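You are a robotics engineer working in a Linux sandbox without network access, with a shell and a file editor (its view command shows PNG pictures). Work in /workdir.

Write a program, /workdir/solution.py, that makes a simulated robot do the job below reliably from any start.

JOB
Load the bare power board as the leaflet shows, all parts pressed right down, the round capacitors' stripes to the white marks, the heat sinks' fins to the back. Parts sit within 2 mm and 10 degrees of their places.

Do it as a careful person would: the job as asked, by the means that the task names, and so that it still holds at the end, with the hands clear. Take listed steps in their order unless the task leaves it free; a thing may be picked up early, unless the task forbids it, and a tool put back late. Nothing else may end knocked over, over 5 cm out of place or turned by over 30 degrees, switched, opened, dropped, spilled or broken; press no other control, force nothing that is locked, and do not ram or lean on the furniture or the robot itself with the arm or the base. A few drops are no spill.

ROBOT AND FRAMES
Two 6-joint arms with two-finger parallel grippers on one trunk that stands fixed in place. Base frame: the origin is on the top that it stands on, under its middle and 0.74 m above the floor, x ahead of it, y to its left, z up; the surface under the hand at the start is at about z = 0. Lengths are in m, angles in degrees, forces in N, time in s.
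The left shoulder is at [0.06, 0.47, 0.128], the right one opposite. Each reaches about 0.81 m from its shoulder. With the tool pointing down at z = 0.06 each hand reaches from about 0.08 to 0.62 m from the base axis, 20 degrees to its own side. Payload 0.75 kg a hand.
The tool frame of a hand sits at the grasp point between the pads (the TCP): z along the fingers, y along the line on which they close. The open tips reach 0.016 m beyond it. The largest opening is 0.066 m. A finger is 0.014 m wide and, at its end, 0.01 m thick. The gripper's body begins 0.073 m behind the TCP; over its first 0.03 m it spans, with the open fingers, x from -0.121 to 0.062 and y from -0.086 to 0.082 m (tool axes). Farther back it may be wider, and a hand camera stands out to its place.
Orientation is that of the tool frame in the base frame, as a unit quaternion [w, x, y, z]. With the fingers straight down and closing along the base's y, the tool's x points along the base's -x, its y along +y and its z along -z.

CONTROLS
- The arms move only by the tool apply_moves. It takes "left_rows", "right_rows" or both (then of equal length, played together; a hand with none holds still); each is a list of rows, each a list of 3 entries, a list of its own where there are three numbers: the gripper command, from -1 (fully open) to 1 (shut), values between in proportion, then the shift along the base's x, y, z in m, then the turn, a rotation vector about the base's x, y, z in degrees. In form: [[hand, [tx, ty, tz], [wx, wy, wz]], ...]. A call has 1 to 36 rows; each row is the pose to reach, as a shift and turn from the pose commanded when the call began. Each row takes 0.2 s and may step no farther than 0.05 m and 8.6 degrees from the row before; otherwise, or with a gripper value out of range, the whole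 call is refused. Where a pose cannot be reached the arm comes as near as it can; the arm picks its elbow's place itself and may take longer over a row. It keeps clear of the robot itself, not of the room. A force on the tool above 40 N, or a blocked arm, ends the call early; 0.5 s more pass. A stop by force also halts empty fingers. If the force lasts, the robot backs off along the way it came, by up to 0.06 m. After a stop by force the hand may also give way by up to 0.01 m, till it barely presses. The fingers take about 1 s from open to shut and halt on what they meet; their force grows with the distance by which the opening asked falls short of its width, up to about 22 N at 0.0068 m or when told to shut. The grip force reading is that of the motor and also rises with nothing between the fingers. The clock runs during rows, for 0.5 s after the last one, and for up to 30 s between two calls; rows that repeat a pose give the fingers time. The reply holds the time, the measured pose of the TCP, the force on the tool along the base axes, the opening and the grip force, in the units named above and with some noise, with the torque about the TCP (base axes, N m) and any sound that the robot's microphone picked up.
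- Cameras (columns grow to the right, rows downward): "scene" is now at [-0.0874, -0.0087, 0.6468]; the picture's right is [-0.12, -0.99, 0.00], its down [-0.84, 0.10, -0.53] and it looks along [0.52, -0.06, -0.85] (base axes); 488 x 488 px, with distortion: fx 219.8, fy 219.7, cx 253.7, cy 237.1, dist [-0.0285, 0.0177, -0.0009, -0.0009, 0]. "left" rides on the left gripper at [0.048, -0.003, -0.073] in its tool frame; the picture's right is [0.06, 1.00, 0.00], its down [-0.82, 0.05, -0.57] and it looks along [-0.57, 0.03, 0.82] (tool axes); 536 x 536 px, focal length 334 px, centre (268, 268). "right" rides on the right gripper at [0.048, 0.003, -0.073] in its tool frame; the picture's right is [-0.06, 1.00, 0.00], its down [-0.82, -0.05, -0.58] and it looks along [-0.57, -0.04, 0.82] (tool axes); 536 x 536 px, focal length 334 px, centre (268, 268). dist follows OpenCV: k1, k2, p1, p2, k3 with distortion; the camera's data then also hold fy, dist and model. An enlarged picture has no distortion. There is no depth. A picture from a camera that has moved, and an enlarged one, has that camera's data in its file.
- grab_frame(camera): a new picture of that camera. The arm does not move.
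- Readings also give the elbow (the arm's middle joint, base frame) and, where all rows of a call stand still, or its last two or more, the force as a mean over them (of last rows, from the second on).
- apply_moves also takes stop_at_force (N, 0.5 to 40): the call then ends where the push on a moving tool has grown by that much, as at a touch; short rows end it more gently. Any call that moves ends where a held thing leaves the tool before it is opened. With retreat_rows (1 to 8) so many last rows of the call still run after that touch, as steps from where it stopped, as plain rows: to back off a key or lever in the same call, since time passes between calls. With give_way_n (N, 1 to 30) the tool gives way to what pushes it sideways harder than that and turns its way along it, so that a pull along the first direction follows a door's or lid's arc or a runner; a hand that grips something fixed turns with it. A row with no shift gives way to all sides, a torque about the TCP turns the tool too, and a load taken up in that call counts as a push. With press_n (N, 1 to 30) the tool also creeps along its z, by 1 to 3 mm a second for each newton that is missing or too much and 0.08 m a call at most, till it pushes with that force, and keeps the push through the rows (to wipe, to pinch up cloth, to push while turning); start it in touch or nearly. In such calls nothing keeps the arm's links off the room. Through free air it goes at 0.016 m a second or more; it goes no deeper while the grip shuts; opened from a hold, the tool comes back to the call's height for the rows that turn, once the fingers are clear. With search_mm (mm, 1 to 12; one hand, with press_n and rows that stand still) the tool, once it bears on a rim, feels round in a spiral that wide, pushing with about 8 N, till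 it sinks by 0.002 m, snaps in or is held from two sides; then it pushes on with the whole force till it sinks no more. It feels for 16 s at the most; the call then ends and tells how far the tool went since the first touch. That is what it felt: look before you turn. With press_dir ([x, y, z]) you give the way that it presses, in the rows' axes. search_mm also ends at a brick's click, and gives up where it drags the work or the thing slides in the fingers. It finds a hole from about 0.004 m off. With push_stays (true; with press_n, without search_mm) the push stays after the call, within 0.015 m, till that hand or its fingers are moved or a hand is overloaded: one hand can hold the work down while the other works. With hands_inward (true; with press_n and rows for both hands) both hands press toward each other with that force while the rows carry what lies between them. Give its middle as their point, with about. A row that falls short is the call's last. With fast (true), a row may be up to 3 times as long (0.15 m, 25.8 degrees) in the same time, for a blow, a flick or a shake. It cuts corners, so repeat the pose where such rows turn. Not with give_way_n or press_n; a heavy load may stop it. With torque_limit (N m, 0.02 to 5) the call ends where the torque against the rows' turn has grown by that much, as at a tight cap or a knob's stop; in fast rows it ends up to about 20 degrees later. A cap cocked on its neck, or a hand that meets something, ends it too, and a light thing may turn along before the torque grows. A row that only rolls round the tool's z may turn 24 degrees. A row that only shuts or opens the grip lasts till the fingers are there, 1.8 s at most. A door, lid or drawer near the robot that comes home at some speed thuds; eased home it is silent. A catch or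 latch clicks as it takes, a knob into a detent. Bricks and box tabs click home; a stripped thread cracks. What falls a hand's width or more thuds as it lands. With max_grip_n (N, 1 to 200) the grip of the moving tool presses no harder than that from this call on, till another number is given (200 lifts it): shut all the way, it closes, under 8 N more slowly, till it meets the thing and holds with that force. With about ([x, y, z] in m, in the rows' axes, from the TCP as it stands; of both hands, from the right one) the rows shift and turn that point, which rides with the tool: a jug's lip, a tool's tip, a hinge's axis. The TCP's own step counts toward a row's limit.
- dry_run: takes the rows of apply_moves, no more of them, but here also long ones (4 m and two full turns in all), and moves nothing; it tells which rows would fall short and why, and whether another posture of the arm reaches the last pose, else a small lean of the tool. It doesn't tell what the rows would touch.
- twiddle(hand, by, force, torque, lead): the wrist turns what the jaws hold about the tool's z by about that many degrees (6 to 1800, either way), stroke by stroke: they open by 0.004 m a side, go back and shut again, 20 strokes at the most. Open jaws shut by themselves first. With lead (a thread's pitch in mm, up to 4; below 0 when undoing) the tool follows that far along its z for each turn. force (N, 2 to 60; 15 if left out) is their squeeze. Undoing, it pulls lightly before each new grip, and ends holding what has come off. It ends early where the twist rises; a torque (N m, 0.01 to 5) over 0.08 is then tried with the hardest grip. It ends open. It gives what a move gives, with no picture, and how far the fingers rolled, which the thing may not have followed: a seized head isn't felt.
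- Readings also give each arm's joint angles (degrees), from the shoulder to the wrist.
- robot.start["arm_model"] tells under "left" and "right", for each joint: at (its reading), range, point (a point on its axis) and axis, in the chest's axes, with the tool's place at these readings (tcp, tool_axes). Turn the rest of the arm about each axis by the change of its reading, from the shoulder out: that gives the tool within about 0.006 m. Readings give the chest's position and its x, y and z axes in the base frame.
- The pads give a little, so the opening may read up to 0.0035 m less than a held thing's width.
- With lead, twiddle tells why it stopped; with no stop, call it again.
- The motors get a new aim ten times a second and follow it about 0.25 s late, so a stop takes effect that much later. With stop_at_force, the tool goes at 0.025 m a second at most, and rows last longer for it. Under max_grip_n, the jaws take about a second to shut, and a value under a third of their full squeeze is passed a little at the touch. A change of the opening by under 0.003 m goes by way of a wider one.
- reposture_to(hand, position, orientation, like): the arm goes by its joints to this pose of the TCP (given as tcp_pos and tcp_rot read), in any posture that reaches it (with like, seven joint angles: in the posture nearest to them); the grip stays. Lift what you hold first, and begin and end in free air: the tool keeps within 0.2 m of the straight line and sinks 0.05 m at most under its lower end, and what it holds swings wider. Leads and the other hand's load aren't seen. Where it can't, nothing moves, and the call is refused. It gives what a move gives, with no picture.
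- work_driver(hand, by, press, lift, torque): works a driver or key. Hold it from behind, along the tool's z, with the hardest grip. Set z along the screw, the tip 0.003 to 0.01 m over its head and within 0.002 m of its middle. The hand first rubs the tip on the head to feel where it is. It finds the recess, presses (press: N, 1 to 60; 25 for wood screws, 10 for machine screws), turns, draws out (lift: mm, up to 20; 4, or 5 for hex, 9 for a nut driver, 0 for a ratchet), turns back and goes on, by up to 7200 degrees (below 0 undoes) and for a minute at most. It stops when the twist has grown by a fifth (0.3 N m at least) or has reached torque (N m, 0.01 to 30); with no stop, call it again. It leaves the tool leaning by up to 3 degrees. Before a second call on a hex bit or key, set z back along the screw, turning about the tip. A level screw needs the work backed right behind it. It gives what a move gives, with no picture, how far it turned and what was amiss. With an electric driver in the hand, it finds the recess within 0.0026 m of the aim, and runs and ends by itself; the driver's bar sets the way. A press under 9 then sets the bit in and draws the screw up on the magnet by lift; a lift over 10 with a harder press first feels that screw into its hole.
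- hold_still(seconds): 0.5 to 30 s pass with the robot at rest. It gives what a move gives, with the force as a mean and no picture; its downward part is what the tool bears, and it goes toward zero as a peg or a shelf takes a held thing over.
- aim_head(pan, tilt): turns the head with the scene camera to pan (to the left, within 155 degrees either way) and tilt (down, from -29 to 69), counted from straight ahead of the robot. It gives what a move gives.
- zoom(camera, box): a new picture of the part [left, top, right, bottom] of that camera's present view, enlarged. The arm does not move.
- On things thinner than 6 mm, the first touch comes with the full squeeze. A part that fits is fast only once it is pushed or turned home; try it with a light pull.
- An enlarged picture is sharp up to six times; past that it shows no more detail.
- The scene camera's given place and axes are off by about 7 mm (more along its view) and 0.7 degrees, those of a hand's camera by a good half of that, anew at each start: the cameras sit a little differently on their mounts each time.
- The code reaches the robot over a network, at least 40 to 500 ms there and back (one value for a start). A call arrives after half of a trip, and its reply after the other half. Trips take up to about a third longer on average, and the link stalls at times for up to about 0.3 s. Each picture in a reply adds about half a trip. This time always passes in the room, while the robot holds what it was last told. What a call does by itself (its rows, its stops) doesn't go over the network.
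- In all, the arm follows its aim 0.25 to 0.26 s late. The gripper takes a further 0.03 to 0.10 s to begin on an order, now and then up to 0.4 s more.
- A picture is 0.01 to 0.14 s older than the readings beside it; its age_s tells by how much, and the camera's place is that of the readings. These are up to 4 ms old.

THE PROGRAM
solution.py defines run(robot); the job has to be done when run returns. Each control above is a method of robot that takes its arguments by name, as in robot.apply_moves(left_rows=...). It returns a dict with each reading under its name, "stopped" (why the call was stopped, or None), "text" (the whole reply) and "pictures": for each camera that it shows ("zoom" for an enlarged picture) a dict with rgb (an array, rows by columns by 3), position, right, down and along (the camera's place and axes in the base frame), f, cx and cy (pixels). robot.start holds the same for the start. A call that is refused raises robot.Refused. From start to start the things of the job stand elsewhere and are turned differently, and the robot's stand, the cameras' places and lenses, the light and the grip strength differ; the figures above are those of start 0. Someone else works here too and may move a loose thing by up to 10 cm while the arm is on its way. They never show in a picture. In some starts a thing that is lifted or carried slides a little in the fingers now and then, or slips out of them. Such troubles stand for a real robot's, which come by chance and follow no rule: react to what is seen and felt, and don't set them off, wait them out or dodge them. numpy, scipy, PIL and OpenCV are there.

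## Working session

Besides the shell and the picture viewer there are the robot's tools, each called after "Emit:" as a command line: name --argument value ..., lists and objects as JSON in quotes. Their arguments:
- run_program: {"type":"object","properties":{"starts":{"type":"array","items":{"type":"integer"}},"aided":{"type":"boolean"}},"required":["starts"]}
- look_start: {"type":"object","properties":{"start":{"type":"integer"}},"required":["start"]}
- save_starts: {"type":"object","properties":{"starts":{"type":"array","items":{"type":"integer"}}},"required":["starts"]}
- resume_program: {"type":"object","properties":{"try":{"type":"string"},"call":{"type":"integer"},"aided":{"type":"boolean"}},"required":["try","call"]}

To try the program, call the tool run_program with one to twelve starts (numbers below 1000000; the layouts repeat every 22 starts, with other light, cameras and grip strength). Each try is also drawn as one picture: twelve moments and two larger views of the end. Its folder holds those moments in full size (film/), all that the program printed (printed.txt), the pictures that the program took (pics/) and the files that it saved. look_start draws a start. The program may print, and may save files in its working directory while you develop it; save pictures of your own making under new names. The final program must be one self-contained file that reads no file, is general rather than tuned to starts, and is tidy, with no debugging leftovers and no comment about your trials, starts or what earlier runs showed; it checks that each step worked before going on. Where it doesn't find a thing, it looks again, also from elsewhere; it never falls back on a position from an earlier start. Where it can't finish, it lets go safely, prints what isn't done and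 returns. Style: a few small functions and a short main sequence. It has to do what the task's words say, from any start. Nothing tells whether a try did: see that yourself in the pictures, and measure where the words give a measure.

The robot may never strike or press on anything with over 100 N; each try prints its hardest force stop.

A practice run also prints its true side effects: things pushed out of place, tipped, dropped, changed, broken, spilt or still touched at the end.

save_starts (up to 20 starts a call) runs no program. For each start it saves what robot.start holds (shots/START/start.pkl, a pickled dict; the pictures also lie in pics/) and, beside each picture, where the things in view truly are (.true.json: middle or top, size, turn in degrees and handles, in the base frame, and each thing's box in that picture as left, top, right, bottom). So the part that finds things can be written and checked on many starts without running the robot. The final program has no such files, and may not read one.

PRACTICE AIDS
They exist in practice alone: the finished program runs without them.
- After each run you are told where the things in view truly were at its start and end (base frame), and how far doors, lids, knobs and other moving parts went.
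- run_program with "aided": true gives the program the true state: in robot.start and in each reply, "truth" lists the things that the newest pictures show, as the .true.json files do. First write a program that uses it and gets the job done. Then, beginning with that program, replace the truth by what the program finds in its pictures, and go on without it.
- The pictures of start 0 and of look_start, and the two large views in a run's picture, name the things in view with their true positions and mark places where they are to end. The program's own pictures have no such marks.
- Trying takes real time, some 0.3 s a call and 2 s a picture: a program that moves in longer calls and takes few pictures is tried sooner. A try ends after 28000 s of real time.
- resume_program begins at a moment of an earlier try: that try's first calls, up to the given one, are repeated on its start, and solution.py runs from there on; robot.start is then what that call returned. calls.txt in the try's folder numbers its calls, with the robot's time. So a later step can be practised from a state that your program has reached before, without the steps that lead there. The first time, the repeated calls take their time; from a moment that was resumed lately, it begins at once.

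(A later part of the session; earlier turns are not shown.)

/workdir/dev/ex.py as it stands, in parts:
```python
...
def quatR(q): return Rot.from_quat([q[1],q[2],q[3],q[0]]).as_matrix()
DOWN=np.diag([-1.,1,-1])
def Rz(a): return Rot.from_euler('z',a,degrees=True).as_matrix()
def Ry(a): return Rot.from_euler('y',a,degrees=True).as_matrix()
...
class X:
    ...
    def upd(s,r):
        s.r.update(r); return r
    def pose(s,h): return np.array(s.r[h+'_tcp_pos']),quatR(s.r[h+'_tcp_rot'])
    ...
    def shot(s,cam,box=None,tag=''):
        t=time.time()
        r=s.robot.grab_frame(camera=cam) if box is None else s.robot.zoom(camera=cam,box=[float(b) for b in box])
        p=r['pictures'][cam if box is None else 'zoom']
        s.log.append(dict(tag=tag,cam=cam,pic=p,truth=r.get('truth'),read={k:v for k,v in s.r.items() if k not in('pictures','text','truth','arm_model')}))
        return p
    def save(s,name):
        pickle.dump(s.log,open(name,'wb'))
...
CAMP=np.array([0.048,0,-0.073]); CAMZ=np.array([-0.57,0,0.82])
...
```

View /tmp/a.png

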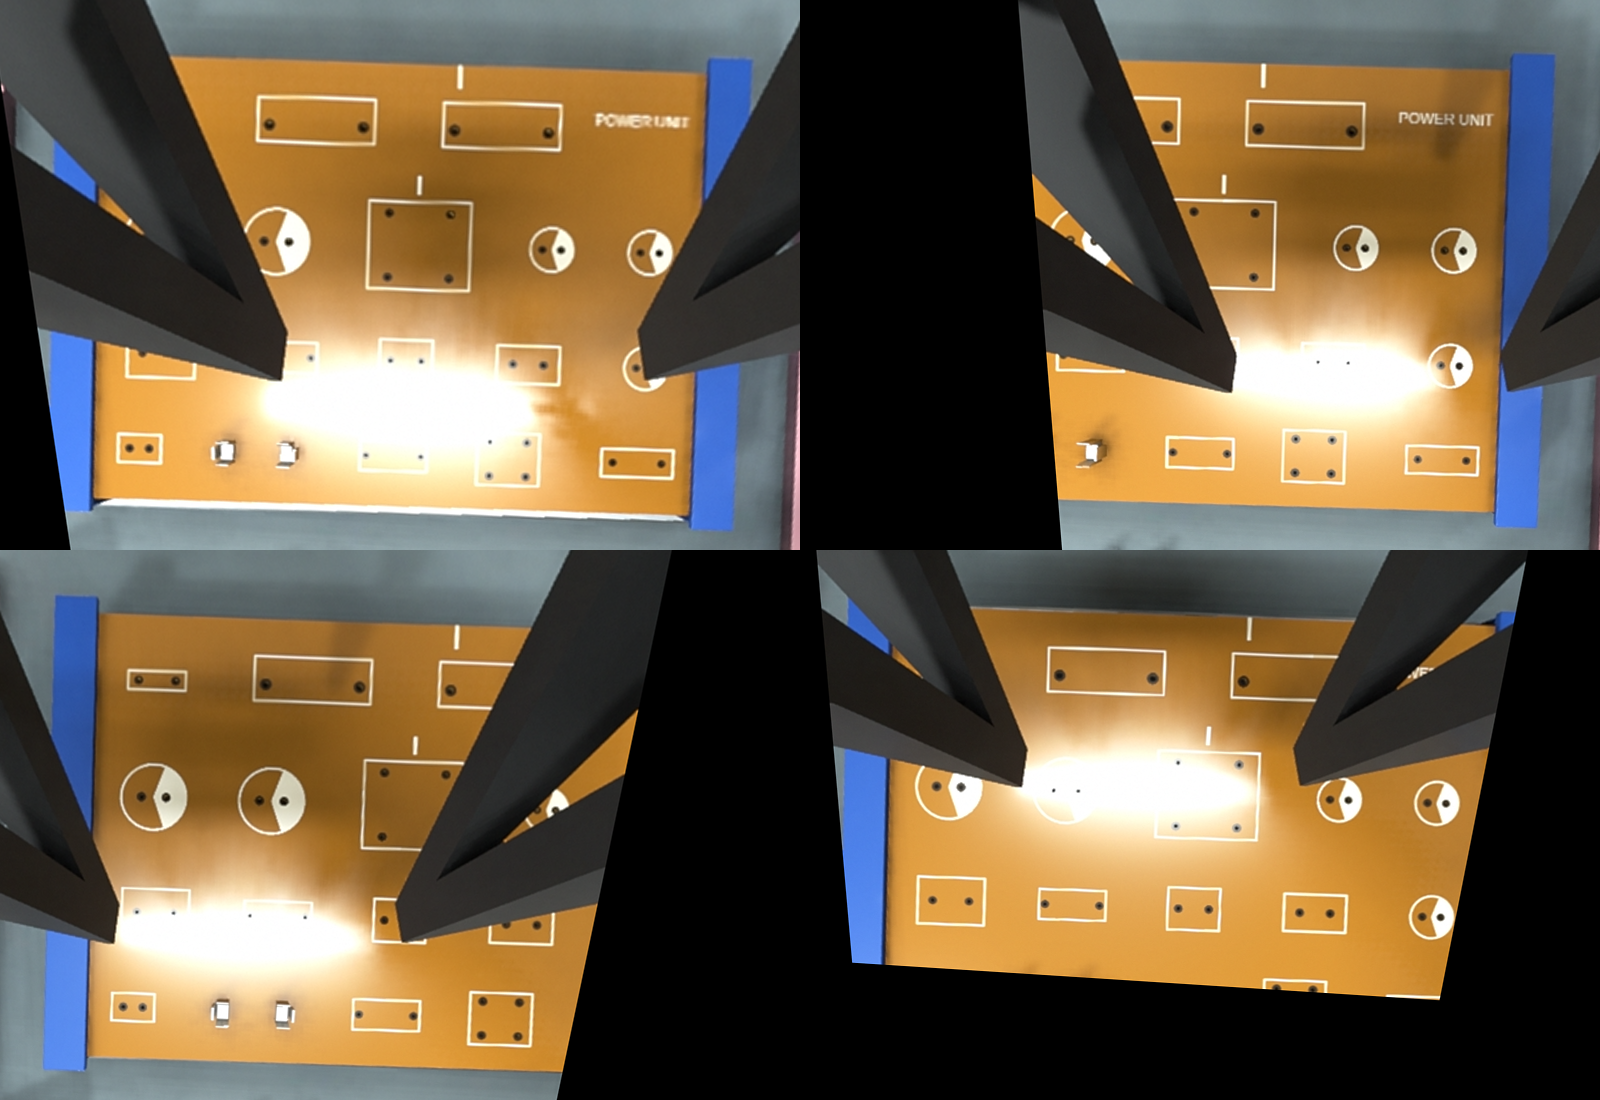

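```bash
cd /workdir; cat > dev/kin0.py <<'E'
import numpy as np
from scipy.spatial.transform import Rotation as Rot
SH={'left':np.array([0.06,0.47,0.128]),'right':np.array([0.06,-0.47,0.128])}
SG={'left':np.array([-1,1,1,-1,1,-1.]),'right':np.ones(6)}
A,B,FORE,TOOL=0.05955,0.3,0.3,0.2
UP=np.hypot(A,B); BEND=np.arctan2(A,B)
M=np.array([[0,0,1.],[0,1,0],[-1,0,0]])
LO=np.radians([-170,-100,6,-168,10,-168]); HI=np.radians([170,67,174,168,123,168])
def rot(ax,a):
    a=np.asarray(a,float); c,s=np.cos(a),np.sin(a); R=np.zeros(a.shape+(3,3)); i,j=(ax+1)%3,(ax+2)%3
    R[...,ax,ax]=1; R[...,i,i]=c; R[...,j,j]=c; R[...,j,i]=s; R[...,i,j]=-s; return R
def fk(h,q):
    q=np.asarray(q); R1=rot(2,q[...,0]); R2=R1@rot(1,q[...,1]); R3=R1@rot(1,q[...,1]+q[...,2]-np.pi/2)
    W=SH[h]+R2@[A,0,B]+R3[...,0]*FORE
    R=R3@rot(0,q[...,3])@rot(1,q[...,4])@rot(0,q[...,5])@M
    return W+R[...,2]*TOOL,R
def ik(h,p,R):
    W=p-R[...,2]*TOOL-SH[h]; az=np.arctan2(W[...,1],W[...,0]); r=np.hypot(W[...,0],W[...,1]); d=np.hypot(r,W[...,2])
    c1=(UP**2+d*d-FORE**2)/(2*UP*d); c2=(UP**2+FORE**2-d*d)/(2*UP*FORE)
    up=np.arctan2(r,W[...,2])-np.arccos(np.clip(c1,-1,1))
    sh=up-BEND; el=np.pi-np.arccos(np.clip(c2,-1,1))+BEND
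    N=np.swapaxes(rot(2,az)@rot(1,sh+el-np.pi/2),-1,-2)@R@M.T
    q=np.stack([az,sh,el,np.arctan2(N[...,1,0],-N[...,2,0]),np.arccos(np.clip(N[...,0,0],-1,1)),np.arctan2(N[...,0,1],N[...,0,2])],-1)
    return q,(d<0.595)&((q>LO)&(q<HI)).all(-1)
def joints(h,r): return np.radians(np.delete(r[h+'_joint angles'],2))*SG[h]
E
cat > /tmp/t.py <<'E'
import sys,pickle; sys.path.insert(0,'dev')
from kin0 import *; from ex import quatR
for i in (0,3,7):
    s=pickle.load(open(f'shots/{i}/start.pkl','rb'))
    for h in SH:
        q=np.radians(np.delete(s['arm_model'][h]['at'],2))*SG[h]; p,R=fk(h,q); print(np.round((p-s[h+'_tcp_pos'])*1e3,2),np.round(np.degrees(ik(h,np.array(s[h+'_tcp_pos']),quatR(s[h+'_tcp_rot']))[0]-q),2), s['arm_model'][h]['point'][0])
        c=s['pictures'][h]; print('   cam',np.round(R.T@(c['position']-p)*1e3,1),np.round(R.T@c['along'],3),np.round(R.T@c['right'],3))
E
python3 /tmp/t.py
cat > solution.py <<'E'
import sys; sys.path.insert(0,'/workdir/dev')
from ex import *; from kin0 import *
def run(robot):
    x=X(robot); rng=np.random.default_rng(1)
    b=[t for t in robot.start['truth'] if 'board' in t['name']][0]; C=np.array(b['centre']); C[2]=0.04
    qc={h:ik(h,*x.pose(h))[0] for h in SH}; moves=[]
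    def goq(h,q,g=-1):
        p0,R0=fk(h,qc[h])
        for n in range(1,60):
            P,R=fk(h,qc[h]+(q-qc[h])*np.linspace(0,1,n+1)[:,None])
            if np.linalg.norm(np.diff(P,axis=0),axis=1).max()<0.048 and np.degrees((Rot.from_matrix(R[1:])*Rot.from_matrix(R[:-1]).inv()).magnitude().max())<8.3: break
        if n>36: goq(h,(q+qc[h])/2); goq(h,q); return
        rows=[[g,(P[i]-p0).tolist(),Rot.from_matrix(R[i]@R0.T).as_rotvec(degrees=True).tolist()] for i in range(1,n+1)]
        r=x.upd(robot.apply_moves(**{h+'_rows':rows})); qc[h]=q
        moves.append((h,q,{k:v for k,v in r.items() if k not in('pictures','truth')}))
        if r['stopped']: print(r['stopped'])
    home={h:ik(h,np.array([0.28,0.42*np.sign(SH[h][1]),0.25]),DOWN)[0] for h in SH}
    for h in SH: goq(h,home[h])
    for h in SH:
        n=0
        for tries in range(20000):
            yaw=rng.uniform(-180,180); R=Rz(rng.uniform(-180,180))@Ry(rng.uniform(0,45)); R=R@Rz(yaw)@DOWN
            look=R@CAMZ
            if look[2]>-0.62: continue
            p=C+[rng.uniform(-.04,.04),rng.uniform(-.07,.07),0]-(R@np.array([-0.35,0,0.937]))*rng.uniform(0.16,0.24)-R@CAMP
            q,ok=ik(h,p,R)
            if not ok or np.abs(q-qc[h])[3:].max()>1.3: continue
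            PP,RR=fk(h,qc[h]+(q-qc[h])*np.linspace(0,1,10)[:,None])
            pts=PP[:,None]+np.array([[0,.04,.016],[0,-.04,.016],[.07,0,-.07],[-.121,0,-.1],[0,.09,-.073],[0,-.09,-.073]])@np.swapaxes(RR,1,2)
            if pts[...,2].min()<0.075 or (pts[...,0]-0.45*pts[...,2]).max()>0.45: continue
            goq(h,q); x.shot(h,tag='cal'); n+=1
            for k in range(2 if n%3==0 else 0):
                goq(h,qc[h]+np.radians(rng.uniform(-1,1,6)*[1,1,1.5,3,3,3])); x.shot(h,tag='small')
            if n==15: break
        p,R=fk(h,qc[h]); q,ok=ik(h,p+[0,0,0.08],R)
        if ok: goq(h,q)
        goq(h,home[h])
    x.save('log.pkl'); pickle.dump((moves,b),open('moves.pkl','wb'))
E
```

```text
[-0.21  0.05 -0.15] [-0.02  0.01 -0.05  0.1  -0.   -0.06] [0.06, 0.47, -0.048]
   cam [ 47.5  -2.9 -72. ] [-0.575  0.035  0.817] [ 0.061  0.998 -0.   ]
[-0.25  0.21 -0.38] [-0.06 -0.04 -0.03  0.01 -0.02 -0.07] [0.06, -0.47, -0.048]
   cam [ 48.3   3.  -73.8] [-0.575 -0.035  0.817] [-0.06   0.998 -0.   ]
[-0.31  0.01 -0.34] [ 0.02  0.08 -0.21  0.03  0.12  0.07] [0.06, 0.47, -0.048]
   cam [ 47.2  -2.7 -71.6] [-0.574  0.036  0.818] [ 0.06   0.998 -0.001]
[-0.01  0.01 -0.45] [-0.   -0.03 -0.06  0.   -0.    0.04] [0.06, -0.47, -0.048]
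   cam [ 48.5   2.1 -73.5] [-0.574 -0.034  0.818] [-0.061  0.998 -0.001]
[-0.09 -0.03 -0.36] [-0.02 -0.05 -0.    0.07 -0.04 -0.08] [0.06, 0.47, -0.048]
   cam [ 47.4  -3.1 -71.5] [-0.576  0.035  0.817] [ 0.061  0.998 -0.   ]
[-0.07 -0.05 -0.37] [-0.02  0.11 -0.25  0.04  0.19 -0.  ] [0.06, -0.47, -0.048]
   cam [ 48.7   2.6 -73.8] [-0.576 -0.034  0.817] [-0.06   0.998 -0.001]
```

Emit:
run_program --starts '[1,8,16]' --aided true

```text
start 1: the program ran to its end; ended at 107 s after 94 calls; force stops 0; side effects: none; picture: runs/008_start1/film.png
truly, at the start (base frame, m): bare power board middle [0.35, 0.015, 0.026], turned -90.0 degrees; main transformer middle [0.418, 0.492, 0.017], turned 109.0 degrees; standby transformer middle [0.136, -0.15, 0.012], turned 32.0 degrees; output capacitor middle [0.35, -0.2, 0.025], turned -90.0 degrees; output capacitor middle [0.346, -0.467, 0.008], turned 158.0 degrees; output capacitor middle [0.35, 0.315, 0.025], turned -90.0 degrees; line choke middle [0.541, 0.398, 0.009], turned -95.0 degrees; mains capacitor middle [0.497, -0.253, 0.013], turned -163.0 degrees; mains capacitor middle [0.206, -0.234, 0.013], turned 135.0 degrees; relay middle [0.153, -0.028, 0.011], turned -135.0 degrees; bridge rectifier middle [0.492, 0.138, 0.01], turned -50.0 degrees; mains header middle [0.167, 0.253, 0.008], turned 29.0 degrees; output header middle [0.242, -0.451, 0.005], turned 103.0 degrees; heat sink middle [0.54, 0.343, 0.008], turned -35.0 degrees; heat sink middle [0.168, -0.367, 0.012], turned -60.0 degrees; reservoir capacitor middle [0.255, 0.23, 0.03], turned -90.0 degrees
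truly, at the end (base frame, m): bare power board middle [0.35, 0.015, 0.026], turned -90.0 degrees; main transformer middle [0.418, 0.492, 0.017], turned 109.0 degrees; standby transformer middle [0.136, -0.15, 0.012], turned 32.0 degrees; output capacitor middle [0.35, -0.2, 0.025], turned -90.0 degrees; output capacitor middle [0.346, -0.467, 0.008], turned 158.0 degrees; output capacitor middle [0.35, 0.315, 0.025], turned -90.0 degrees; line choke middle [0.541, 0.398, 0.009], turned -95.0 degrees; ring choke middle [0.48, -0.417, 0.017], turned -132.0 degrees; mains capacitor middle [0.497, -0.253, 0.013], turned -163.0 degrees; mains capacitor middle [0.206, -0.234, 0.013], turned 135.0 degrees; relay middle [0.153, -0.028, 0.011], turned -135.0 degrees; bridge rectifier middle [0.492, 0.138, 0.01], turned -50.0 degrees; mains header middle [0.167, 0.253, 0.008], turned 29.0 degrees; output header middle [0.242, -0.451, 0.005], turned 103.0 degrees; heat sink middle [0.54, 0.343, 0.008], turned -35.0 degrees; heat sink middle [0.168, -0.367, 0.012], turned -60.0 degrees

start 8: the program ran to its end; ended at 124 s after 94 calls; force stops 0; side effects: none; picture: runs/008_start8/film.png
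truly, at the start (base frame, m): bare power board middle [0.35, 0.015, 0.026], turned -90.0 degrees; main transformer middle [0.532, 0.347, 0.018], turned 52.0 degrees; standby transformer middle [0.529, -0.413, 0.01], turned 75.0 degrees; output capacitor middle [0.271, -0.149, 0.015], turned -90.0 degrees; output capacitor middle [0.35, -0.37, 0.025], turned -90.0 degrees; output capacitor middle [0.35, 0.315, 0.025], turned -90.0 degrees; line choke middle [0.419, 0.509, 0.009], turned -134.0 degrees; ring choke middle [0.358, -0.403, 0.026], turned 157.0 degrees; mains capacitor middle [0.503, -0.198, 0.013], turned 97.0 degrees; mains capacitor middle [0.239, -0.149, 0.013], turned -81.0 degrees; relay middle [0.481, -0.46, 0.011], turned -15.0 degrees; bridge rectifier middle [0.504, 0.104, 0.01], turned -57.0 degrees; mains header middle [0.34, 0.179, 0.012], turned 29.0 degrees; output header middle [0.538, -0.268, 0.005], turned -21.0 degrees; heat sink middle [0.162, -0.243, 0.008], turned 75.0 degrees; reservoir capacitor middle [0.153, 0.254, 0.013], turned 96.0 degrees
truly, at the end (base frame, m): bare power board middle [0.35, 0.015, 0.026], turned -90.0 degrees; main transformer middle [0.532, 0.347, 0.018], turned 52.0 degrees; standby transformer middle [0.529, -0.413, 0.01], turned 75.0 degrees; output capacitor middle [0.271, -0.149, 0.015], turned -90.0 degrees; output capacitor middle [0.35, -0.37, 0.025], turned -90.0 degrees; output capacitor middle [0.35, 0.315, 0.025], turned -90.0 degrees; line choke middle [0.419, 0.509, 0.009], turned -134.0 degrees; ring choke middle [0.358, -0.403, 0.026], turned 157.0 degrees; mains capacitor middle [0.503, -0.198, 0.013], turned 97.0 degrees; mains capacitor middle [0.239, -0.149, 0.013], turned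 -81.0 degrees; relay middle [0.481, -0.46, 0.011], turned -15.0 degrees; bridge rectifier middle [0.504, 0.104, 0.01], turned -57.0 degrees; mains header middle [0.34, 0.179, 0.012], turned 29.0 degrees; output header middle [0.538, -0.268, 0.005], turned -21.0 degrees; heat sink middle [0.447, 0.315, 0.028], turned -90.0 degrees; heat sink middle [0.162, -0.243, 0.008], turned 75.0 degrees

start 16: the program ran to its end; ended at 97 s after 94 calls; force stops 0; side effects: none; picture: runs/008_start16/film.png
truly, at the start (base frame, m): bare power board middle [0.35, 0.015, 0.026], turned -90.0 degrees; main transformer middle [0.44, 0.475, 0.02], turned 31.0 degrees; standby transformer middle [0.527, -0.251, 0.01], turned 70.0 degrees; output capacitor middle [0.35, -0.2, 0.025], turned -90.0 degrees; output capacitor middle [0.309, -0.486, 0.008], turned 58.0 degrees; output capacitor middle [0.35, 0.315, 0.025], turned -90.0 degrees; line choke middle [0.203, 0.368, 0.016], turned 75.0 degrees; ring choke middle [0.158, -0.267, 0.007], turned 127.0 degrees; mains capacitor middle [0.445, -0.2, 0.022], turned -90.0 degrees; mains capacitor middle [0.141, -0.2, 0.006], turned 156.0 degrees; relay middle [0.283, -0.484, 0.011], turned -18.0 degrees; bridge rectifier middle [0.185, 0.303, 0.009], turned -43.0 degrees; mains header middle [0.541, 0.241, 0.005], turned 43.0 degrees; output header middle [0.508, -0.389, 0.012], turned 24.0 degrees; reservoir capacitor middle [0.233, 0.163, 0.02], turned -172.0 degrees; reservoir capacitor middle [0.196, 0.439, 0.019], turned -90.0 degrees
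truly, at the end (base frame, m): bare power board middle [0.35, 0.015, 0.026], turned -90.0 degrees; main transformer middle [0.44, 0.475, 0.02], turned 31.0 degrees; standby transformer middle [0.527, -0.251, 0.01], turned 70.0 degrees; output capacitor middle [0.35, -0.2, 0.025], turned -90.0 degrees; output capacitor middle [0.309, -0.486, 0.008], turned 58.0 degrees; output capacitor middle [0.35, 0.315, 0.025], turned -90.0 degrees; line choke middle [0.203, 0.368, 0.016], turned 75.0 degrees; ring choke middle [0.158, -0.267, 0.007], turned 127.0 degrees; mains capacitor middle [0.445, -0.2, 0.022], turned -90.0 degrees; mains capacitor middle [0.141, -0.2, 0.006], turned 156.0 degrees; relay middle [0.283, -0.484, 0.011], turned -18.0 degrees; bridge rectifier middle [0.185, 0.303, 0.009], turned -43.0 degrees; mains header middle [0.541, 0.241, 0.005], turned 43.0 degrees; output header middle [0.508, -0.389, 0.012], turned 24.0 degrees; heat sink middle [0.447, 0.315, 0.028], turned -90.0 degrees; heat sink middle [0.181, -0.328, 0.013], turned -72.0 degrees
```

```bash
cd /workdir; cat > dev/lay.py <<'E'
import pickle,sys,cv2,numpy as np
sys.path.insert(0,'dev'); from ex import *; from kin0 import *
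from scipy.optimize import least_squares
from scipy import ndimage as ndi
from scipy.sparse import lil_matrix
S=dict(hsA=(-35,62,19,0),hsB=(39,62,19,0),rect=(-97,62,7.5,0),resA=(-97,15,5,0),resB=(-50,15,5,0),mt=(8,16,12.5,12.5),oA=(61,16,3.75,0),oB=(100,16,3.75,0),oC=(100,-30,3.75,0),lc=(-96,-30,7.5,0),mcA=(-47,-30,11,0),rel=(2,-30,6,0),ring=(51,-30,6,0),mh=(-103,-68,4,0),mcB=(-1,-68,11,0),st=(45,-68,7.5,6.5),oh=(97,-68,10,0))
H=[];N=[]
for k,(u,v,a,b) in S.items():
    for sb in ((-1,1) if b else (0,)):
        for sa in(-1,1): H.append((u+sa*a,v+sb*b,0)); N.append(k)
H=np.array(H,float)
RB=Rz(-90)
def campose(p,C):  # board(mm)->cam
    Rc=np.stack([p['right'],p['down'],p['along']]); return Rc@RB, Rc@(C-p['position'])*1e3
def pr(R,t,X,f=333.5,c=(267.5,267.5)):
    Y=X@R.T+t; return Y[...,:2]/Y[...,2:]*f+c
st=0.4
u,v=np.meshgrid(np.arange(-160,160,st),np.arange(-120,120,st)); G=np.stack([u,v,0*u],-1)
def blobs(p,R,t):
    q=pr(R,t,G).astype(np.float32); q[(G@R.T+t)[...,2]<10]=-1
    im=cv2.remap(np.log(p['rgb'][...,0].astype(np.float32)+10),q[...,0],q[...,1],cv2.INTER_CUBIC,borderValue=0)
    k=cv2.getStructuringElement(cv2.MORPH_ELLIPSE,(15,15))
    bh=cv2.morphologyEx(im,cv2.MORPH_CLOSE,k)-im
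    d=cv2.GaussianBlur(bh,(0,0),2.5)-cv2.GaussianBlur(bh,(0,0),6)
    m=(d==ndi.maximum_filter(d,9))&(d>0.15)&(cv2.erode(im,np.ones((25,25)))>1)&(cv2.blur(im,(25,25))>4.3)
    out=[]
    for y,x in zip(*np.nonzero(m)):
        if 8<y<len(d)-8 and 8<x<d.shape[1]-8:
            w=np.clip(bh[y-7:y+8,x-7:x+8],0,0.5*bh[y-2:y+3,x-2:x+3].max()); w=np.maximum(w-0.3*w.max(),0); c=ndi.center_of_mass(w)
            out.append((u[y,x]+(c[1]-7)*st,v[y,x]+(c[0]-7)*st,0))
    return np.array(out)
def track(p,R,t,H):
    b=blobs(p,R,t)
    if len(b)<8: return None
    best=(0,)
    for a in np.arange(-6,6.1,1.5):
      for s in(0.94,0.97,1,1.03,1.06):
        Hh=H@Rz(a).T*s; D=(b[:,None]-Hh[None]).reshape(-1,3); D=D[np.linalg.norm(D,axis=1)<35]
        if not len(D): continue
        sc=np.exp(-((D[:,None]-D[None])**2).sum(-1)/6).sum(1); i=sc.argmax()
        if sc[i]>best[0]: best=(sc[i],Hh+D[i])
    Hh=best[1]
    for it,th in enumerate((2.5,2,1.5,1.5)):
        d=np.linalg.norm(Hh[:,None]-b[None],axis=-1); j=d.argmin(1); ok=d.min(1)<th
        if ok.sum()<8: return None
        px=pr(R,t,b[j[ok]])
        f=lambda x:(pr(Rot.from_rotvec(x[:3]).as_matrix(),x[3:],H[ok])-px).ravel()
        x=least_squares(f,np.r_[Rot.from_matrix(R).as_rotvec(),t],loss='soft_l1',f_scale=0.5).x
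        R,t=Rot.from_rotvec(x[:3]).as_matrix(),x[3:]; b=blobs(p,R,t); Hh=H
    return x,np.nonzero(ok)[0],px
if __name__=='__main__':
  V=[]
  for s in(1,8,16):
    L=pickle.load(open(f'runs/008_start{s}/log.pkl','rb'))
    for i,e in enumerate(L):
        r=track(e['pic'],*campose(e['pic'],np.array([0.35,0.015,0.04])),H)
        if r is not None and len(r[1])>=12: V.append((s,i,e['cam'],*r))
  print(len(V))
  grp={k:i for i,k in enumerate(sorted({(v[0],v[2]) for v in V}))}
  def res(z):
    Hh=np.c_[z[:2*len(H)].reshape(-1,2),np.zeros(len(H))]; I=z[2*len(H):2*len(H)+4*len(grp)].reshape(-1,4); X=z[2*len(H)+4*len(grp):].reshape(-1,6); o=[]
    for v,x in zip(V,X):
        k=I[grp[v[0],v[2]]]; n=pr(Rot.from_rotvec(x[:3]).as_matrix(),x[3:],Hh[v[4]],1,(0,0)); n=n*(1+k[3]*(n**2).sum(1,keepdims=True))
        o.append((n*k[0]+k[1:3]-v[5]).ravel())
    return np.r_[np.concatenate(o),0.01*(Hh-H)[:,:2].ravel()]
  z=np.r_[H[:,:2].ravel(),np.tile([333.5,267.5,267.5,0],len(grp)),np.concatenate([v[3] for v in V])]
  for it in range(8):
    r=res(z); J=np.stack([(res(z+1e-5*e)-r)/1e-5 for e in np.eye(len(z))],1); w=1/(1+(r/0.4)**2)
    z=z-np.linalg.solve(J.T@(J*w[:,None]),J.T@(w*r))
  print('rms',np.median(np.abs(r))*1.48)
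  Hh=z[:2*len(H)].reshape(-1,2)
  for k in S:
    h=Hh[[n==k for n in N]]; print(k,np.round(h.mean(0),2),np.round(h-h.mean(0),2)[-1])
  print(grp); print(np.round(z[2*len(H):2*len(H)+4*len(grp)].reshape(-1,4),3))
  pickle.dump((V,z,Hh,N,grp),open('/tmp/lay.pkl','wb'))
E
time python3 dev/lay.py
```

```text
135
rms 0.0436804987392361
hsA [-35.16  62.2 ] [ 1.866e+01 -1.000e-02]
hsB [38.48 62.15] [ 1.866e+01 -1.000e-02]
rect [-97.03  62.24] [ 7.43 -0.  ]
resA [-97.06  16.1 ] [ 4.91 -0.  ]
resB [-49.92  16.07] [4.91 0.  ]
mt [ 7.03 16.02] [12.28 12.76]
oA [60.05 15.98] [ 3.71 -0.01]
oB [99.32 15.96] [ 3.71 -0.01]
oC [ 99.29 -30.19] [ 3.7  -0.01]
lc [-95.13 -30.06] [ 7.37 -0.01]
mcA [-46.04 -30.08] [ 1.105e+01 -1.000e-02]
rel [  3.07 -30.11] [ 6.16 -0.  ]
ring [ 52.16 -30.16] [ 6.15 -0.01]
mh [-103.01  -68.34] [ 3.93 -0.  ]
mcB [ -0.89 -68.42] [11.06 -0.  ]
st [ 45.26 -68.45] [7.38 6.89]
oh [ 97.3  -68.48] [ 9.83 -0.01]
{(1, 'left'): 0, (1, 'right'): 1, (8, 'left'): 2, (8, 'right'): 3, (16, 'left'): 4, (16, 'right'): 5}
[[333.327 267.393 267.47   -0.   ]
 [333.47  267.561 267.382   0.   ]
 [333.976 267.402 267.669  -0.   ]
 [333.513 267.574 267.412  -0.   ]
 [333.484 267.395 267.554  -0.   ]
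 [333.352 267.581 267.309   0.   ]]
real	2m24.743s
user	2m21.547s
sys	0m8.607s
```

```bash
cd /workdir; cat > dev/cal0.py <<'E'
import pickle,sys,cv2,numpy as np
sys.path.insert(0,'dev'); from ex import *; from kin0 import *
from scipy.optimize import least_squares
np.set_printoptions(precision=2,suppress=True,linewidth=200)
V,z,Hh,N,grp=pickle.load(open('/tmp/lay.pkl','rb'))
S=dict(hsA=(-37,62,19,0),hsB=(38,62,19,0),rect=(-100,62,7.55,0),resA=(-100,15,5,0),resB=(-52,15,5,0),mt=(6,15,12.5,13),oA=(60,15,3.75,0),oB=(100,15,3.75,0),oC=(100,-32,3.75,0),lc=(-98,-32,7.5,0),mcA=(-48,-32,11.25,0),rel=(2,-32,6.25,0),ring=(52,-32,6.25,0),mh=(-106,-71,4,0),mcB=(-2,-71,11.25,0),st=(45,-71,7.5,7),oh=(98,-71,10,0))
H=np.array([(u+sa*a,v+sb*b,0) for k,(u,v,a,b) in S.items() for sb in ((-1,1) if b else (0,)) for sa in(-1,1)],float)
K=np.array([[333.5,0,267.5],[0,333.5,267.5],[0,0,1]])
D={}
for s in(1,8,16):
    L=pickle.load(open(f'runs/008_start{s}/log.pkl','rb')); mv,b=pickle.load(open(f'runs/008_start{s}/moves.pkl','rb'))
    for v in V:
        if v[0]!=s: continue
        e=L[v[1]]; h=v[2]; p=e['pic']
        ok,rv,t=cv2.solvePnP(H[v[4]],v[5],K,None,v[3][:3].copy(),v[3][3:].copy(),True)
        R=cv2.Rodrigues(rv)[0]; Rc=Rz(-90)@R.T; pc=np.array([0.35,0.015,0.04])-Rc@t.ravel()/1e3
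        k=[i for i,m in enumerate(mv) if m[2]['time']==e['read']['time']][0]
        Rn=np.stack([p['right'],p['down'],p['along']],1)
        D.setdefault((s,h),[]).append(dict(Rc=Rc,pc=pc,Rn=Rn,pn=p['position'],read=e['read'],qc=mv[k][1],qprev=mv[k-1][1],tag=e['tag'],n=len(v[4]),idx=v[1]))
for (s,h),d in D.items():
    PR=[(np.array(e['read'][h+'_tcp_pos']),quatR(e['read'][h+'_tcp_rot'])) for e in d]
    Rm=Rot.from_matrix([R.T@e['Rn'] for (p,R),e in zip(PR,d)]).mean().as_matrix(); pm=np.mean([R.T@(e['pn']-p) for (p,R),e in zip(PR,d)],0)
    for e in d:
        R=Rot.from_matrix(e['Rn']@Rm.T).as_matrix(); p=e['pn']-R@pm; e['q']=ik(h,p,R)[0]; e['Rm']=Rm; e['pm']=pm
pickle.dump(D,open('/tmp/D.pkl','wb'))
for k in [(1,'left'),(8,'right')]:
    h=k[1]; print(k)
    for e in D[k]:
        R=e['Rc']@e['Rm'].T; qt=ik(h,e['pc']-R@e['pm'],R)[0]
        print(e['tag'][0],np.degrees(e['q']).round(0),'true-read',np.degrees(qt-e['q']),'read-cmd',np.degrees(e['q']-e['qc']),'dir',np.sign(e['qc']-e['qprev']).astype(int))
E
python3 dev/cal0.py
```

```text
(1, 'left')
c [-65.  21.  79.   7.  62.  27.] true-read [ 2.15 -0.88  0.64 -2.24  3.43  5.3 ] read-cmd [ 0.18 -0.02 -0.16 -1.35  1.75  0.96] dir [-1  1 -1  1 -1  1]
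c [-43.  32.  62. -18.  88.  52.] true-read [ 1.88  0.33 -1.05 -1.24  4.75  4.37] read-cmd [ 0.57  0.6  -0.77 -0.72  1.82  0.11] dir [ 1  1 -1 -1  1  1]
c [-66.  35.  54.  15.  97.  -2.] true-read [ 1.61 -1.48  1.44 -1.47  3.03  4.34] read-cmd [ 0.21 -0.57  0.86 -1.06 -0.11  0.48] dir [-1  1 -1  1  1 -1]
s [-66.  36.  55.  14.  97.  -3.] true-read [ 1.63 -1.46  1.41 -1.45  3.07  4.37] read-cmd [ 0.13 -0.61  0.23 -0.95  0.26  0.51] dir [ 1  1  1 -1 -1 -1]
s [-67.  36.  54.  13.  96.  -3.] true-read [ 1.63 -1.53  1.56 -1.48  3.01  4.34] read-cmd [ 0.28  0.14  0.51 -0.72  0.79  0.12] dir [-1 -1 -1 -1 -1  1]
c [-50.  33.  67. -17.  79. -48.] true-read [ 1.07 -0.45 -0.22 -1.62  4.11  3.73] read-cmd [ 0.1   0.67  0.94 -0.13 -0.36 -0.01] dir [ 1 -1  1 -1 -1 -1]
c [-65.  37.  46.  12.  92. -36.] true-read [ 1.31 -1.35  1.55 -1.77  2.79  3.98] read-cmd [ 0.04 -1.07  1.92 -0.7  -0.88 -0.08] dir [-1  1 -1  1  1  1]
c [ -49.   11.   95.  -14.   51. -107.] true-read [ 0.99  0.58 -1.9  -1.64  4.52  3.67] read-cmd [-0.56  0.46  0.43  1.66 -0.04 -1.19] dir [ 1 -1  1 -1 -1 -1]
s [ -49.   11.   94.  -16.   54. -107.] true-read [ 1.05  0.57 -1.93 -1.63  4.59  3.64] read-cmd [-0.39 -0.11  0.88  1.6  -0.06 -1.53] dir [-1  1 -1 -1  1  1]
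s [ -49.   11.   94.  -19.   53. -106.] true-read [ 1.1   0.58 -1.96 -1.68  4.64  3.68] read-cmd [-0.72 -0.2   0.49  1.9   0.17 -2.11] dir [ 1  1  1 -1 -1  1]
c [ -57.   36.   56.   -1.   89. -149.] true-read [ 1.12  1.66 -3.73 -1.34  5.11  3.87] read-cmd [-0.38 -0.19  0.33  1.02  0.68 -0.36] dir [-1  1 -1  1  1 -1]
c [ -63.   23.   82.   10.   75. -108.] true-read [ 1.06  0.11 -0.88 -1.59  3.62  4.04] read-cmd [-0.39  0.77  0.5   0.6   0.12 -0.8 ] dir [-1 -1  1  1 -1  1]
c [-53.  26.  72.  -6.  71. -49.] true-read [ 1.13 -0.47 -0.02 -1.78  3.77  4.03] read-cmd [-0.09 -1.17  2.07  0.18 -0.71 -0.28] dir [ 1  1 -1 -1 -1  1]
s [-53.  26.  71.  -6.  71. -51.] true-read [ 1.09 -0.44 -0.09 -1.77  3.79  3.96] read-cmd [ 0.2  -1.12  1.98 -0.34 -0.75  0.43] dir [-1 -1 -1  1 -1 -1]
s [-53.  26.  71.  -4.  74. -50.] true-read [ 1.1  -0.49 -0.   -1.7   3.73  3.96] read-cmd [ 0.07 -0.2   0.9  -0.43 -0.45 -0.02] dir [ 1 -1  1  1  1  1]
c [-48.  45.  39. -16.  94. -91.] true-read [ 0.75  1.14 -3.25 -1.51  5.24  2.89] read-cmd [-0.23 -1.13  2.23  0.78 -0.95  0.12] dir [ 1  1 -1 -1  1 -1]
c [ -55.   45.   36.   -5.  100. -102.] true-read [ 0.86  1.42 -3.57 -1.51  5.22  3.38] read-cmd [-0.38 -0.38  1.63  0.54 -0.87 -0.  ] dir [-1 -1 -1  1  1 -1]
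c [-56.  49.  35.   3. 111. -81.] true-read [ 0.84  0.1  -1.07 -1.36  3.99  3.63] read-cmd [-0.01 -1.29  1.86 -0.07 -1.26 -0.21] dir [-1  1 -1  1  1  1]
s [-57.  50.  35.   3. 113. -82.] true-read [ 0.88 -0.15 -0.64 -1.36  3.8   3.66] read-cmd [-0.19 -1.13  1.68  0.39 -1.31 -0.12] dir [-1  1 -1 -1  1 -1]
s [-57.  51.  35.   3. 115. -80.] true-read [ 0.88 -0.13 -0.74 -1.36  3.84  3.7 ] read-cmd [-0.26 -0.92  1.39 -0.02 -0.85 -0.14] dir [1 1 1 1 1 1]
(8, 'right')
c [ 71.  45.  38. -20.  95.  -1.] true-read [ 0.56 -0.13  0.06 -0.29  0.15  1.12] read-cmd [-0.2   0.68 -1.16  0.99  1.01 -0.73] dir [ 1  1 -1 -1 -1  1]
c [ 71.  36.  64. -24.  70. -20.] true-read [ 0.55 -0.06 -0.01 -0.49  0.03  1.28] read-cmd [-0.13  1.96 -0.99  1.35  0.98 -0.75] dir [-1 -1  1 -1 -1 -1]
c [ 52.  26.  72.   3.  68. -61.] true-read [ 0.57 -0.44  0.6  -0.25 -0.51  0.97] read-cmd [-0.27  1.8  -0.91  0.75  1.42 -0.23] dir [-1 -1  1  1 -1 -1]
s [ 53.  26.  72.   2.  66. -62.] true-read [ 0.59 -0.42  0.61 -0.27 -0.53  0.94] read-cmd [-0.29  1.88 -1.07  1.07  1.96 -0.4 ] dir [ 1 -1  1 -1 -1 -1]
s [ 52.  26.  73.   2.  66. -61.] true-read [ 0.6  -0.42  0.62 -0.32 -0.55  0.99] read-cmd [-0.28  1.32 -1.81  1.14  2.43 -0.66] dir [-1  1  1 -1 -1  1]
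c [  82.   44.   40.  -38.  101. -119.] true-read [ 0.08 -1.09  1.18  0.35 -0.56  1.09] read-cmd [-0.33  2.03 -3.72  0.47  2.95 -1.6 ] dir [ 1  1 -1 -1  1 -1]
c [  56.   45.   35.    3.   99. -107.] true-read [ 0.24 -1.8   3.21  0.13 -1.88  0.54] read-cmd [-0.19  2.6  -3.77  0.26  3.97  0.12] dir [-1 -1 -1  1 -1  1]
c [ 65.  44.  38.  -9.  94. -70.] true-read [ 0.41 -1.26  2.1  -0.11 -1.25  1.03] read-cmd [-0.23  3.21 -3.63  1.16  3.3  -1.06] dir [ 1 -1  1 -1 -1  1]
s [ 65.  44.  40. -10.  95. -68.] true-read [ 0.45 -1.26  2.07 -0.11 -1.22  1.04] read-cmd [-0.27  2.99 -2.97  0.91  2.62 -0.76] dir [ 1  1  1 -1  1  1]
s [ 65.  44.  41.  -8.  97. -69.] true-read [ 0.45 -1.3   2.11 -0.1  -1.22  1.01] read-cmd [-0.1   2.03 -3.1   0.83  2.67 -0.2 ] dir [-1  1  1  1  1 -1]
c [ 74.  44.  50. -35.  75. -94.] true-read [ 0.11 -0.7   0.85 -0.04 -0.66  1.  ] read-cmd [-0.24  1.29 -3.24  1.52  3.14 -1.5 ] dir [ 1  1  1 -1 -1 -1]
c [ 63.  27.  61. -11.  91. -72.] true-read [ 0.42 -0.86  1.13 -0.11 -0.7   0.94] read-cmd [-0.32  2.49 -1.95  0.92  1.59 -0.88] dir [-1 -1  1  1  1  1]
c [  72.   21.   74.  -26.   80. -112.] true-read [ 0.02 -0.54  0.35  0.19 -0.44  0.59] read-cmd [-0.18  2.69 -2.68  0.79  3.08 -0.84] dir [ 1 -1  1 -1 -1 -1]
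s [  71.   21.   75.  -26.   78. -111.] true-read [ 0.08 -0.49  0.34  0.11 -0.42  0.66] read-cmd [-0.07  2.22 -2.34  0.7   2.84 -1.44] dir [-1  1 -1  1 -1  1]
s [  72.   21.   74.  -25.   78. -111.] true-read [ 0.04 -0.53  0.35  0.15 -0.41  0.6 ] read-cmd [-0.24  1.63 -2.16  0.62  2.54 -0.95] dir [ 1  1 -1  1  1 -1]
c [ 54.  28.  60.  -1.  80. -94.] true-read [ 0.35 -0.81  1.24 -0.05 -0.88  0.7 ] read-cmd [-0.26  1.38 -2.3   0.57  3.01 -0.46] dir [-1  1 -1  1  1  1]
c [  64.   40.   46.  -13.   78. -116.] true-read [ 0.12 -0.68  0.99  0.17 -0.79  0.72] read-cmd [ 0.08  1.92 -3.43  0.57  4.2  -0.67] dir [ 1  1 -1 -1 -1 -1]
c [  48.   21.   72.   11.   78. -134.] true-read [ 0.16 -0.45  0.7   0.36 -0.58  0.24] read-cmd [ 0.    2.79 -2.86 -0.34  2.85  0.64] dir [-1 -1  1  1  1 -1]
s [  48.   21.   71.   13.   79. -133.] true-read [ 0.19 -0.55  0.9   0.37 -0.68  0.25] read-cmd [ 0.1   2.7  -2.55 -0.41  3.1   0.55] dir [-1 -1 -1  1  1  1]
s [  48.   20.   70.   12.   77. -135.] true-read [ 0.19 -0.47  0.77  0.36 -0.66  0.27] read-cmd [-0.01  2.92 -2.37  0.02  3.3   0.66] dir [-1 -1 -1 -1 -1 -1]
c [  48.   35.   62.   18.   74. -109.] true-read [ 0.4  -0.65  1.09  0.19 -0.8   0.26] read-cmd [-0.33  1.17 -1.89 -0.03  2.73  0.02] dir [ 1  1 -1  1 -1  1]
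c [  83.   30.   76.  -42.   65. -164.] true-read [-0.1   0.15 -1.21  0.61  0.36 -0.1 ] read-cmd [ 0.21  2.25 -1.73  0.28  2.42 -0.22] dir [ 1 -1  1 -1 -1 -1]
c [  68.   47.   30.  -23.  109. -122.] true-read [ 0.11 -1.89  3.06  0.54 -1.53  1.37] read-cmd [-0.18  3.   -5.28 -0.3   4.15 -1.55] dir [-1  1 -1  1  1  1]
s [  68.   48.   28.  -24.  107. -122.] true-read [ 0.08 -2.08  3.43  0.56 -1.74  1.43] read-cmd [-0.27  3.46 -5.61  0.08  4.3  -1.65] dir [ 1  1 -1 -1 -1  1]
s [  69.   49.   25.  -26.  108. -124.] true-read [ 0.03 -2.38  4.03  0.67 -1.96  1.67] read-cmd [-0.15  4.49 -8.32 -0.29  5.66 -2.17] dir [ 1  1 -1 -1 -1 -1]
```

```bash
cd /workdir; cat > dev/cal1.py <<'E'
import pickle,sys,numpy as np
sys.path.insert(0,'dev'); from ex import *; from kin0 import *
from scipy.optimize import least_squares
np.set_printoptions(precision=2,suppress=True,linewidth=200)
D=pickle.load(open('/tmp/D.pkl','rb'))
def grav(h,q):
    def U(q):
        p,R=fk(h,q); W=p-R[...,2]*0.2; E=(rot(2,q[...,0])@rot(1,q[...,1]))@[A,0,B]
        return 9.81*(0.8*0.65*E[...,2]+0.75*(0.5*E[...,2]+0.5*W[...,2])+0.95*(W+R[...,2]*0.075-R[...,0]*0.015)[...,2])
    return np.stack([-(U(q+1e-4*e)-U(q))/1e-4 for e in np.eye(6)],-1)
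def fit(terms,verbose=False):
  rs=[]
  for (s,h),d in D.items():
    q=np.array([e['q'] for e in d]); g=grav(h,q); pc=np.array([e['pc'] for e in d]); Rc=np.array([e['Rc'] for e in d]); dr=np.sign([e['qc']-e['qprev'] for e in d])
    pri=dict(off=[2]*6,camp=[4]*3,camr=[.5]*3,board=[1,5,3],comp=[.5,.5,1,1,1,1],gain=[1]*6,base=[3,3,3,.3,.3],bl=[.2]*6,sg=[.3]*6,sin=[.5]*12)
    pri={k:np.array(v,float) for k,v in pri.items() if k in terms}
    sig=np.concatenate(list(pri.values()))
    def un(x):
        o={};i=0
        for k,v in pri.items(): o[k]=x[i:i+len(v)]; i+=len(v)
        return o
    def f(x):
        o=un(x); dq=o['off']+o.get('comp',0)*g+o.get('gain',0)*q*0.573+o.get('bl',0)*dr+o.get('sg',0)*np.tanh(g/0.05)
        if 'sin' in o: dq=dq+o['sin'][:6]*np.sin(q)+o['sin'][6:]*np.cos(q)
        p,R=fk(h,q+np.radians(dq)); p=p+R@(d[0]['pm']+o['camp']/1e3); R=R@d[0]['Rm']@Rot.from_rotvec(o['camr'],degrees=True).as_matrix()
        if 'base' in o:
            Bq=Rot.from_rotvec([*o['base'][3:],0],degrees=True).as_matrix(); p=(p-SH[h])@Bq.T+SH[h]+o['base'][:3]/1e3; R=Bq@R
        p=p+o['board']/1e3
        return np.c_[(p-pc)*1e3,Rot.from_matrix(R@np.swapaxes(Rc,1,2)).as_rotvec(degrees=True)]
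    x=least_squares(lambda x:np.r_[(f(x)/[.4,.4,.4,.1,.1,.1]).ravel(),x/sig],0*sig).x
    r=f(x); rs.append(r)
    if verbose:
        print(s,h,r.std(0),{k:v.round(2).tolist() for k,v in un(x).items()})
        sm=[i for i,e in enumerate(d) if e['tag']=='small' and i>0 and d[i-1]['idx']==e['idx']-1]; print('    small diffs',(r[sm]-r[np.array(sm)-1]).std(0))
  print(terms,np.concatenate(rs).std(0))
b=['off','camp','camr','board']
for t in ([],['comp'],['gain'],['comp','gain'],['comp','base'],['comp','bl'],['comp','sg'],['comp','sin'],['comp','gain','base'],['comp','gain','base','sg','bl']): fit(b+t)
fit(b+['comp','gain','base','bl'],True)
print('--- command model')
for (s,h),d in D.items():
    q=np.array([e['q'] for e in d]); qc=np.array([e['qc'] for e in d]); g=grav(h,q); st=np.array([e['qc']-e['qprev'] for e in d]); dr=np.sign(st); big=np.abs(st)>np.radians([.6,1.2,1.5,2,2,2])
    p,R=fk(h,qc)
    def f(x):
        qq=ik(h,p+x[:3]/1e3,R@Rot.from_rotvec(x[3:6],degrees=True).as_matrix())[0]
        return (np.degrees(q-qq)-x[6:12]*g+x[12:18]*dr)*big
    x=least_squares(lambda x:np.r_[f(x).ravel(),0.02*x],np.zeros(18)).x
    print(s,h,'off',x[:6],'sag',x[6:12],'dead',x[12:],'res',f(x).std(0))
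print(g.mean(0))
E
python3 dev/cal1.py
```

```text
['off', 'camp', 'camr', 'board'] [0.21 0.21 0.28 0.06 0.06 0.04]
['off', 'camp', 'camr', 'board', 'comp'] [0.2  0.23 0.26 0.06 0.05 0.04]
['off', 'camp', 'camr', 'board', 'gain'] [0.19 0.22 0.26 0.07 0.05 0.05]
['off', 'camp', 'camr', 'board', 'comp', 'gain'] [0.18 0.21 0.25 0.06 0.05 0.04]
['off', 'camp', 'camr', 'board', 'comp', 'base'] [0.16 0.15 0.12 0.03 0.03 0.02]
['off', 'camp', 'camr', 'board', 'comp', 'bl'] [0.19 0.23 0.25 0.06 0.05 0.04]
['off', 'camp', 'camr', 'board', 'comp', 'sg'] [0.2  0.23 0.26 0.06 0.05 0.04]
['off', 'camp', 'camr', 'board', 'comp', 'sin'] [0.18 0.21 0.25 0.06 0.05 0.04]
['off', 'camp', 'camr', 'board', 'comp', 'gain', 'base'] [0.15 0.14 0.12 0.03 0.03 0.02]
['off', 'camp', 'camr', 'board', 'comp', 'gain', 'base', 'sg', 'bl'] [0.15 0.14 0.11 0.03 0.03 0.02]
1 left [0.18 0.16 0.11 0.04 0.04 0.03] {'off': [0.16, -0.09, -0.26, -1.16, 3.29, 2.94], 'camp': [5.65, 0.26, 0.76], 'camr': [0.12, -0.25, 0.04], 'board': [0.9, 3.17, 2.21], 'comp': [-0.0, -0.02, 0.01, -0.02, 0.1, 0.27], 'gain': [-0.25, 0.18, 0.06, 0.01, 0.1, 0.01], 'base': [8.08, 1.14, 2.21, 0.03, 0.38], 'bl': [0.0, -0.0, -0.0, -0.01, 0.0, -0.0]}
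    small diffs [0.15 0.21 0.13 0.03 0.02 0.02]
1 right [0.14 0.11 0.11 0.02 0.02 0.01] {'off': [0.05, -0.07, -0.0, -0.31, 0.46, 3.41], 'camp': [-0.25, 2.25, 0.87], 'camr': [0.07, -0.09, 0.16], 'board': [0.02, 1.1, 1.31], 'comp': [-0.0, 0.02, -0.01, 0.09, 0.06, -0.14], 'gain': [0.11, -0.18, 0.02, 0.12, 0.06, -0.02], 'base': [0.14, 0.4, 1.31, -0.07, -0.09], 'bl': [-0.0, -0.0, -0.0, -0.0, -0.01, 0.0]}
    small diffs [0.2  0.18 0.21 0.03 0.04 0.02]
8 left [0.14 0.11 0.12 0.02 0.03 0.01] {'off': [0.16, -0.1, -0.53, -0.34, 0.55, -3.64], 'camp': [4.8, 0.07, -4.37], 'camr': [-0.24, -0.05, -0.32], 'board': [-0.31, 1.45, 1.85], 'comp': [-0.0, 0.04, -0.03, 0.08, 0.25, -0.01], 'gain': [-0.05, -0.27, 0.05, -0.15, 0.16, -0.0], 'base': [-2.76, 0.52, 1.85, -0.09, 0.08], 'bl': [-0.0, 0.0, -0.0, -0.0, -0.01, -0.0]}
    small diffs [0.09 0.16 0.19 0.02 0.03 0.02]
8 right [0.12 0.13 0.1  0.02 0.02 0.02] {'off': [0.15, -0.1, -0.46, -0.25, 0.63, 0.53], 'camp': [0.26, 2.3, 3.54], 'camr': [0.01, -0.34, -0.24], 'board': [-0.26, 0.88, 0.35], 'comp': [-0.0, 0.0, -0.08, 0.15, 0.32, 0.03], 'gain': [0.09, 0.12, 0.07, 0.08, 0.02, -0.0], 'base': [-2.37, 0.32, 0.35, 0.15, 0.29], 'bl': [-0.0, -0.01, -0.01, -0.01, 0.01, -0.01]}
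    small diffs [0.19 0.16 0.14 0.02 0.02 0.04]
16 left [0.17 0.19 0.15 0.03 0.03 0.02] {'off': [-0.69, -0.4, -0.41, 2.31, -2.41, -0.38], 'camp': [-3.23, 1.96, 8.46], 'camr': [-0.03, 0.05, -0.02], 'board': [-1.2, -0.19, 1.09], 'comp': [-0.0, 0.04, 0.09, 0.04, -0.1, 0.29], 'gain': [0.19, -0.19, -0.13, -0.0, -0.14, -0.02], 'base': [-10.84, -0.07, 1.09, 0.32, -0.16], 'bl': [0.0, 0.0, -0.0, -0.01, -0.0, -0.0]}
    small diffs [0.16 0.2  0.12 0.04 0.05 0.02]
16 right [0.14 0.12 0.1  0.03 0.02 0.03] {'off': [-0.26, -0.2, 0.38, 0.8, -1.68, 2.56], 'camp': [-2.38, -1.29, 8.55], 'camr': [-0.59, -0.57, -0.19], 'board': [-0.88, 0.74, 0.81], 'comp': [0.0, 0.04, -0.15, 0.02, -0.01, -0.11], 'gain': [0.18, -0.25, 0.06, 0.19, -0.08, -0.04], 'base': [-7.89, 0.26, 0.81, -0.02, -0.13], 'bl': [-0.01, 0.0, -0.01, -0.02, -0.01, 0.01]}
    small diffs [0.08 0.05 0.1  0.03 0.03 0.04]
['off', 'camp', 'camr', 'board', 'comp', 'gain', 'base', 'bl'] [0.15 0.14 0.11 0.03 0.03 0.02]
--- command model
1 left off [-0.38  0.26  6.52  1.05 -0.53 -0.06] sag [ 0.    0.11  0.16  0.12  0.73 -1.71] dead [-0.02  0.8   0.39  0.21  0.15  0.21] res [0.11 0.12 0.17 0.13 0.16 0.11]
1 right off [-1.14  0.15  6.05 -0.9  -0.98 -0.02] sag [ 0.    0.11  0.19  0.17  1.53 -2.78] dead [ 0.01  0.81  0.4   0.21 -0.04  0.21] res [0.13 0.12 0.25 0.13 0.14 0.16]
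8 left off [ 0.57 -1.08  7.3   1.04 -0.75  0.03] sag [ 0.    0.07  0.24  0.9  -0.16 -2.9 ] dead [0.   0.8  0.49 0.03 0.3  0.15] res [0.12 0.07 0.22 0.12 0.21 0.15]
8 right off [-0.65  0.34  7.75 -0.61 -0.61 -0.06] sag [ 0.    0.17  0.02  0.69 -0.44 -0.1 ] dead [0.05 0.78 0.25 0.11 0.37 0.19] res [0.09 0.13 0.29 0.11 0.26 0.16]
16 left off [ 1.5  -2.27  2.66  0.77 -0.84 -0.13] sag [-0.    0.03  0.28  1.42  1.15 -1.95] dead [-0.04  0.86  0.6   0.1   0.18  0.13] res [0.14 0.12 0.21 0.11 0.18 0.12]
16 right off [-0.44 -1.99  8.38 -0.92 -0.76 -0.01] sag [ 0.    0.17 -0.    0.95 -1.21 -1.43] dead [-0.    0.76  0.25  0.14  0.37  0.13] res [0.12 0.17 0.37 0.13 0.19 0.17]
[ 0.    8.58  3.92  0.03  0.05 -0.01]
```

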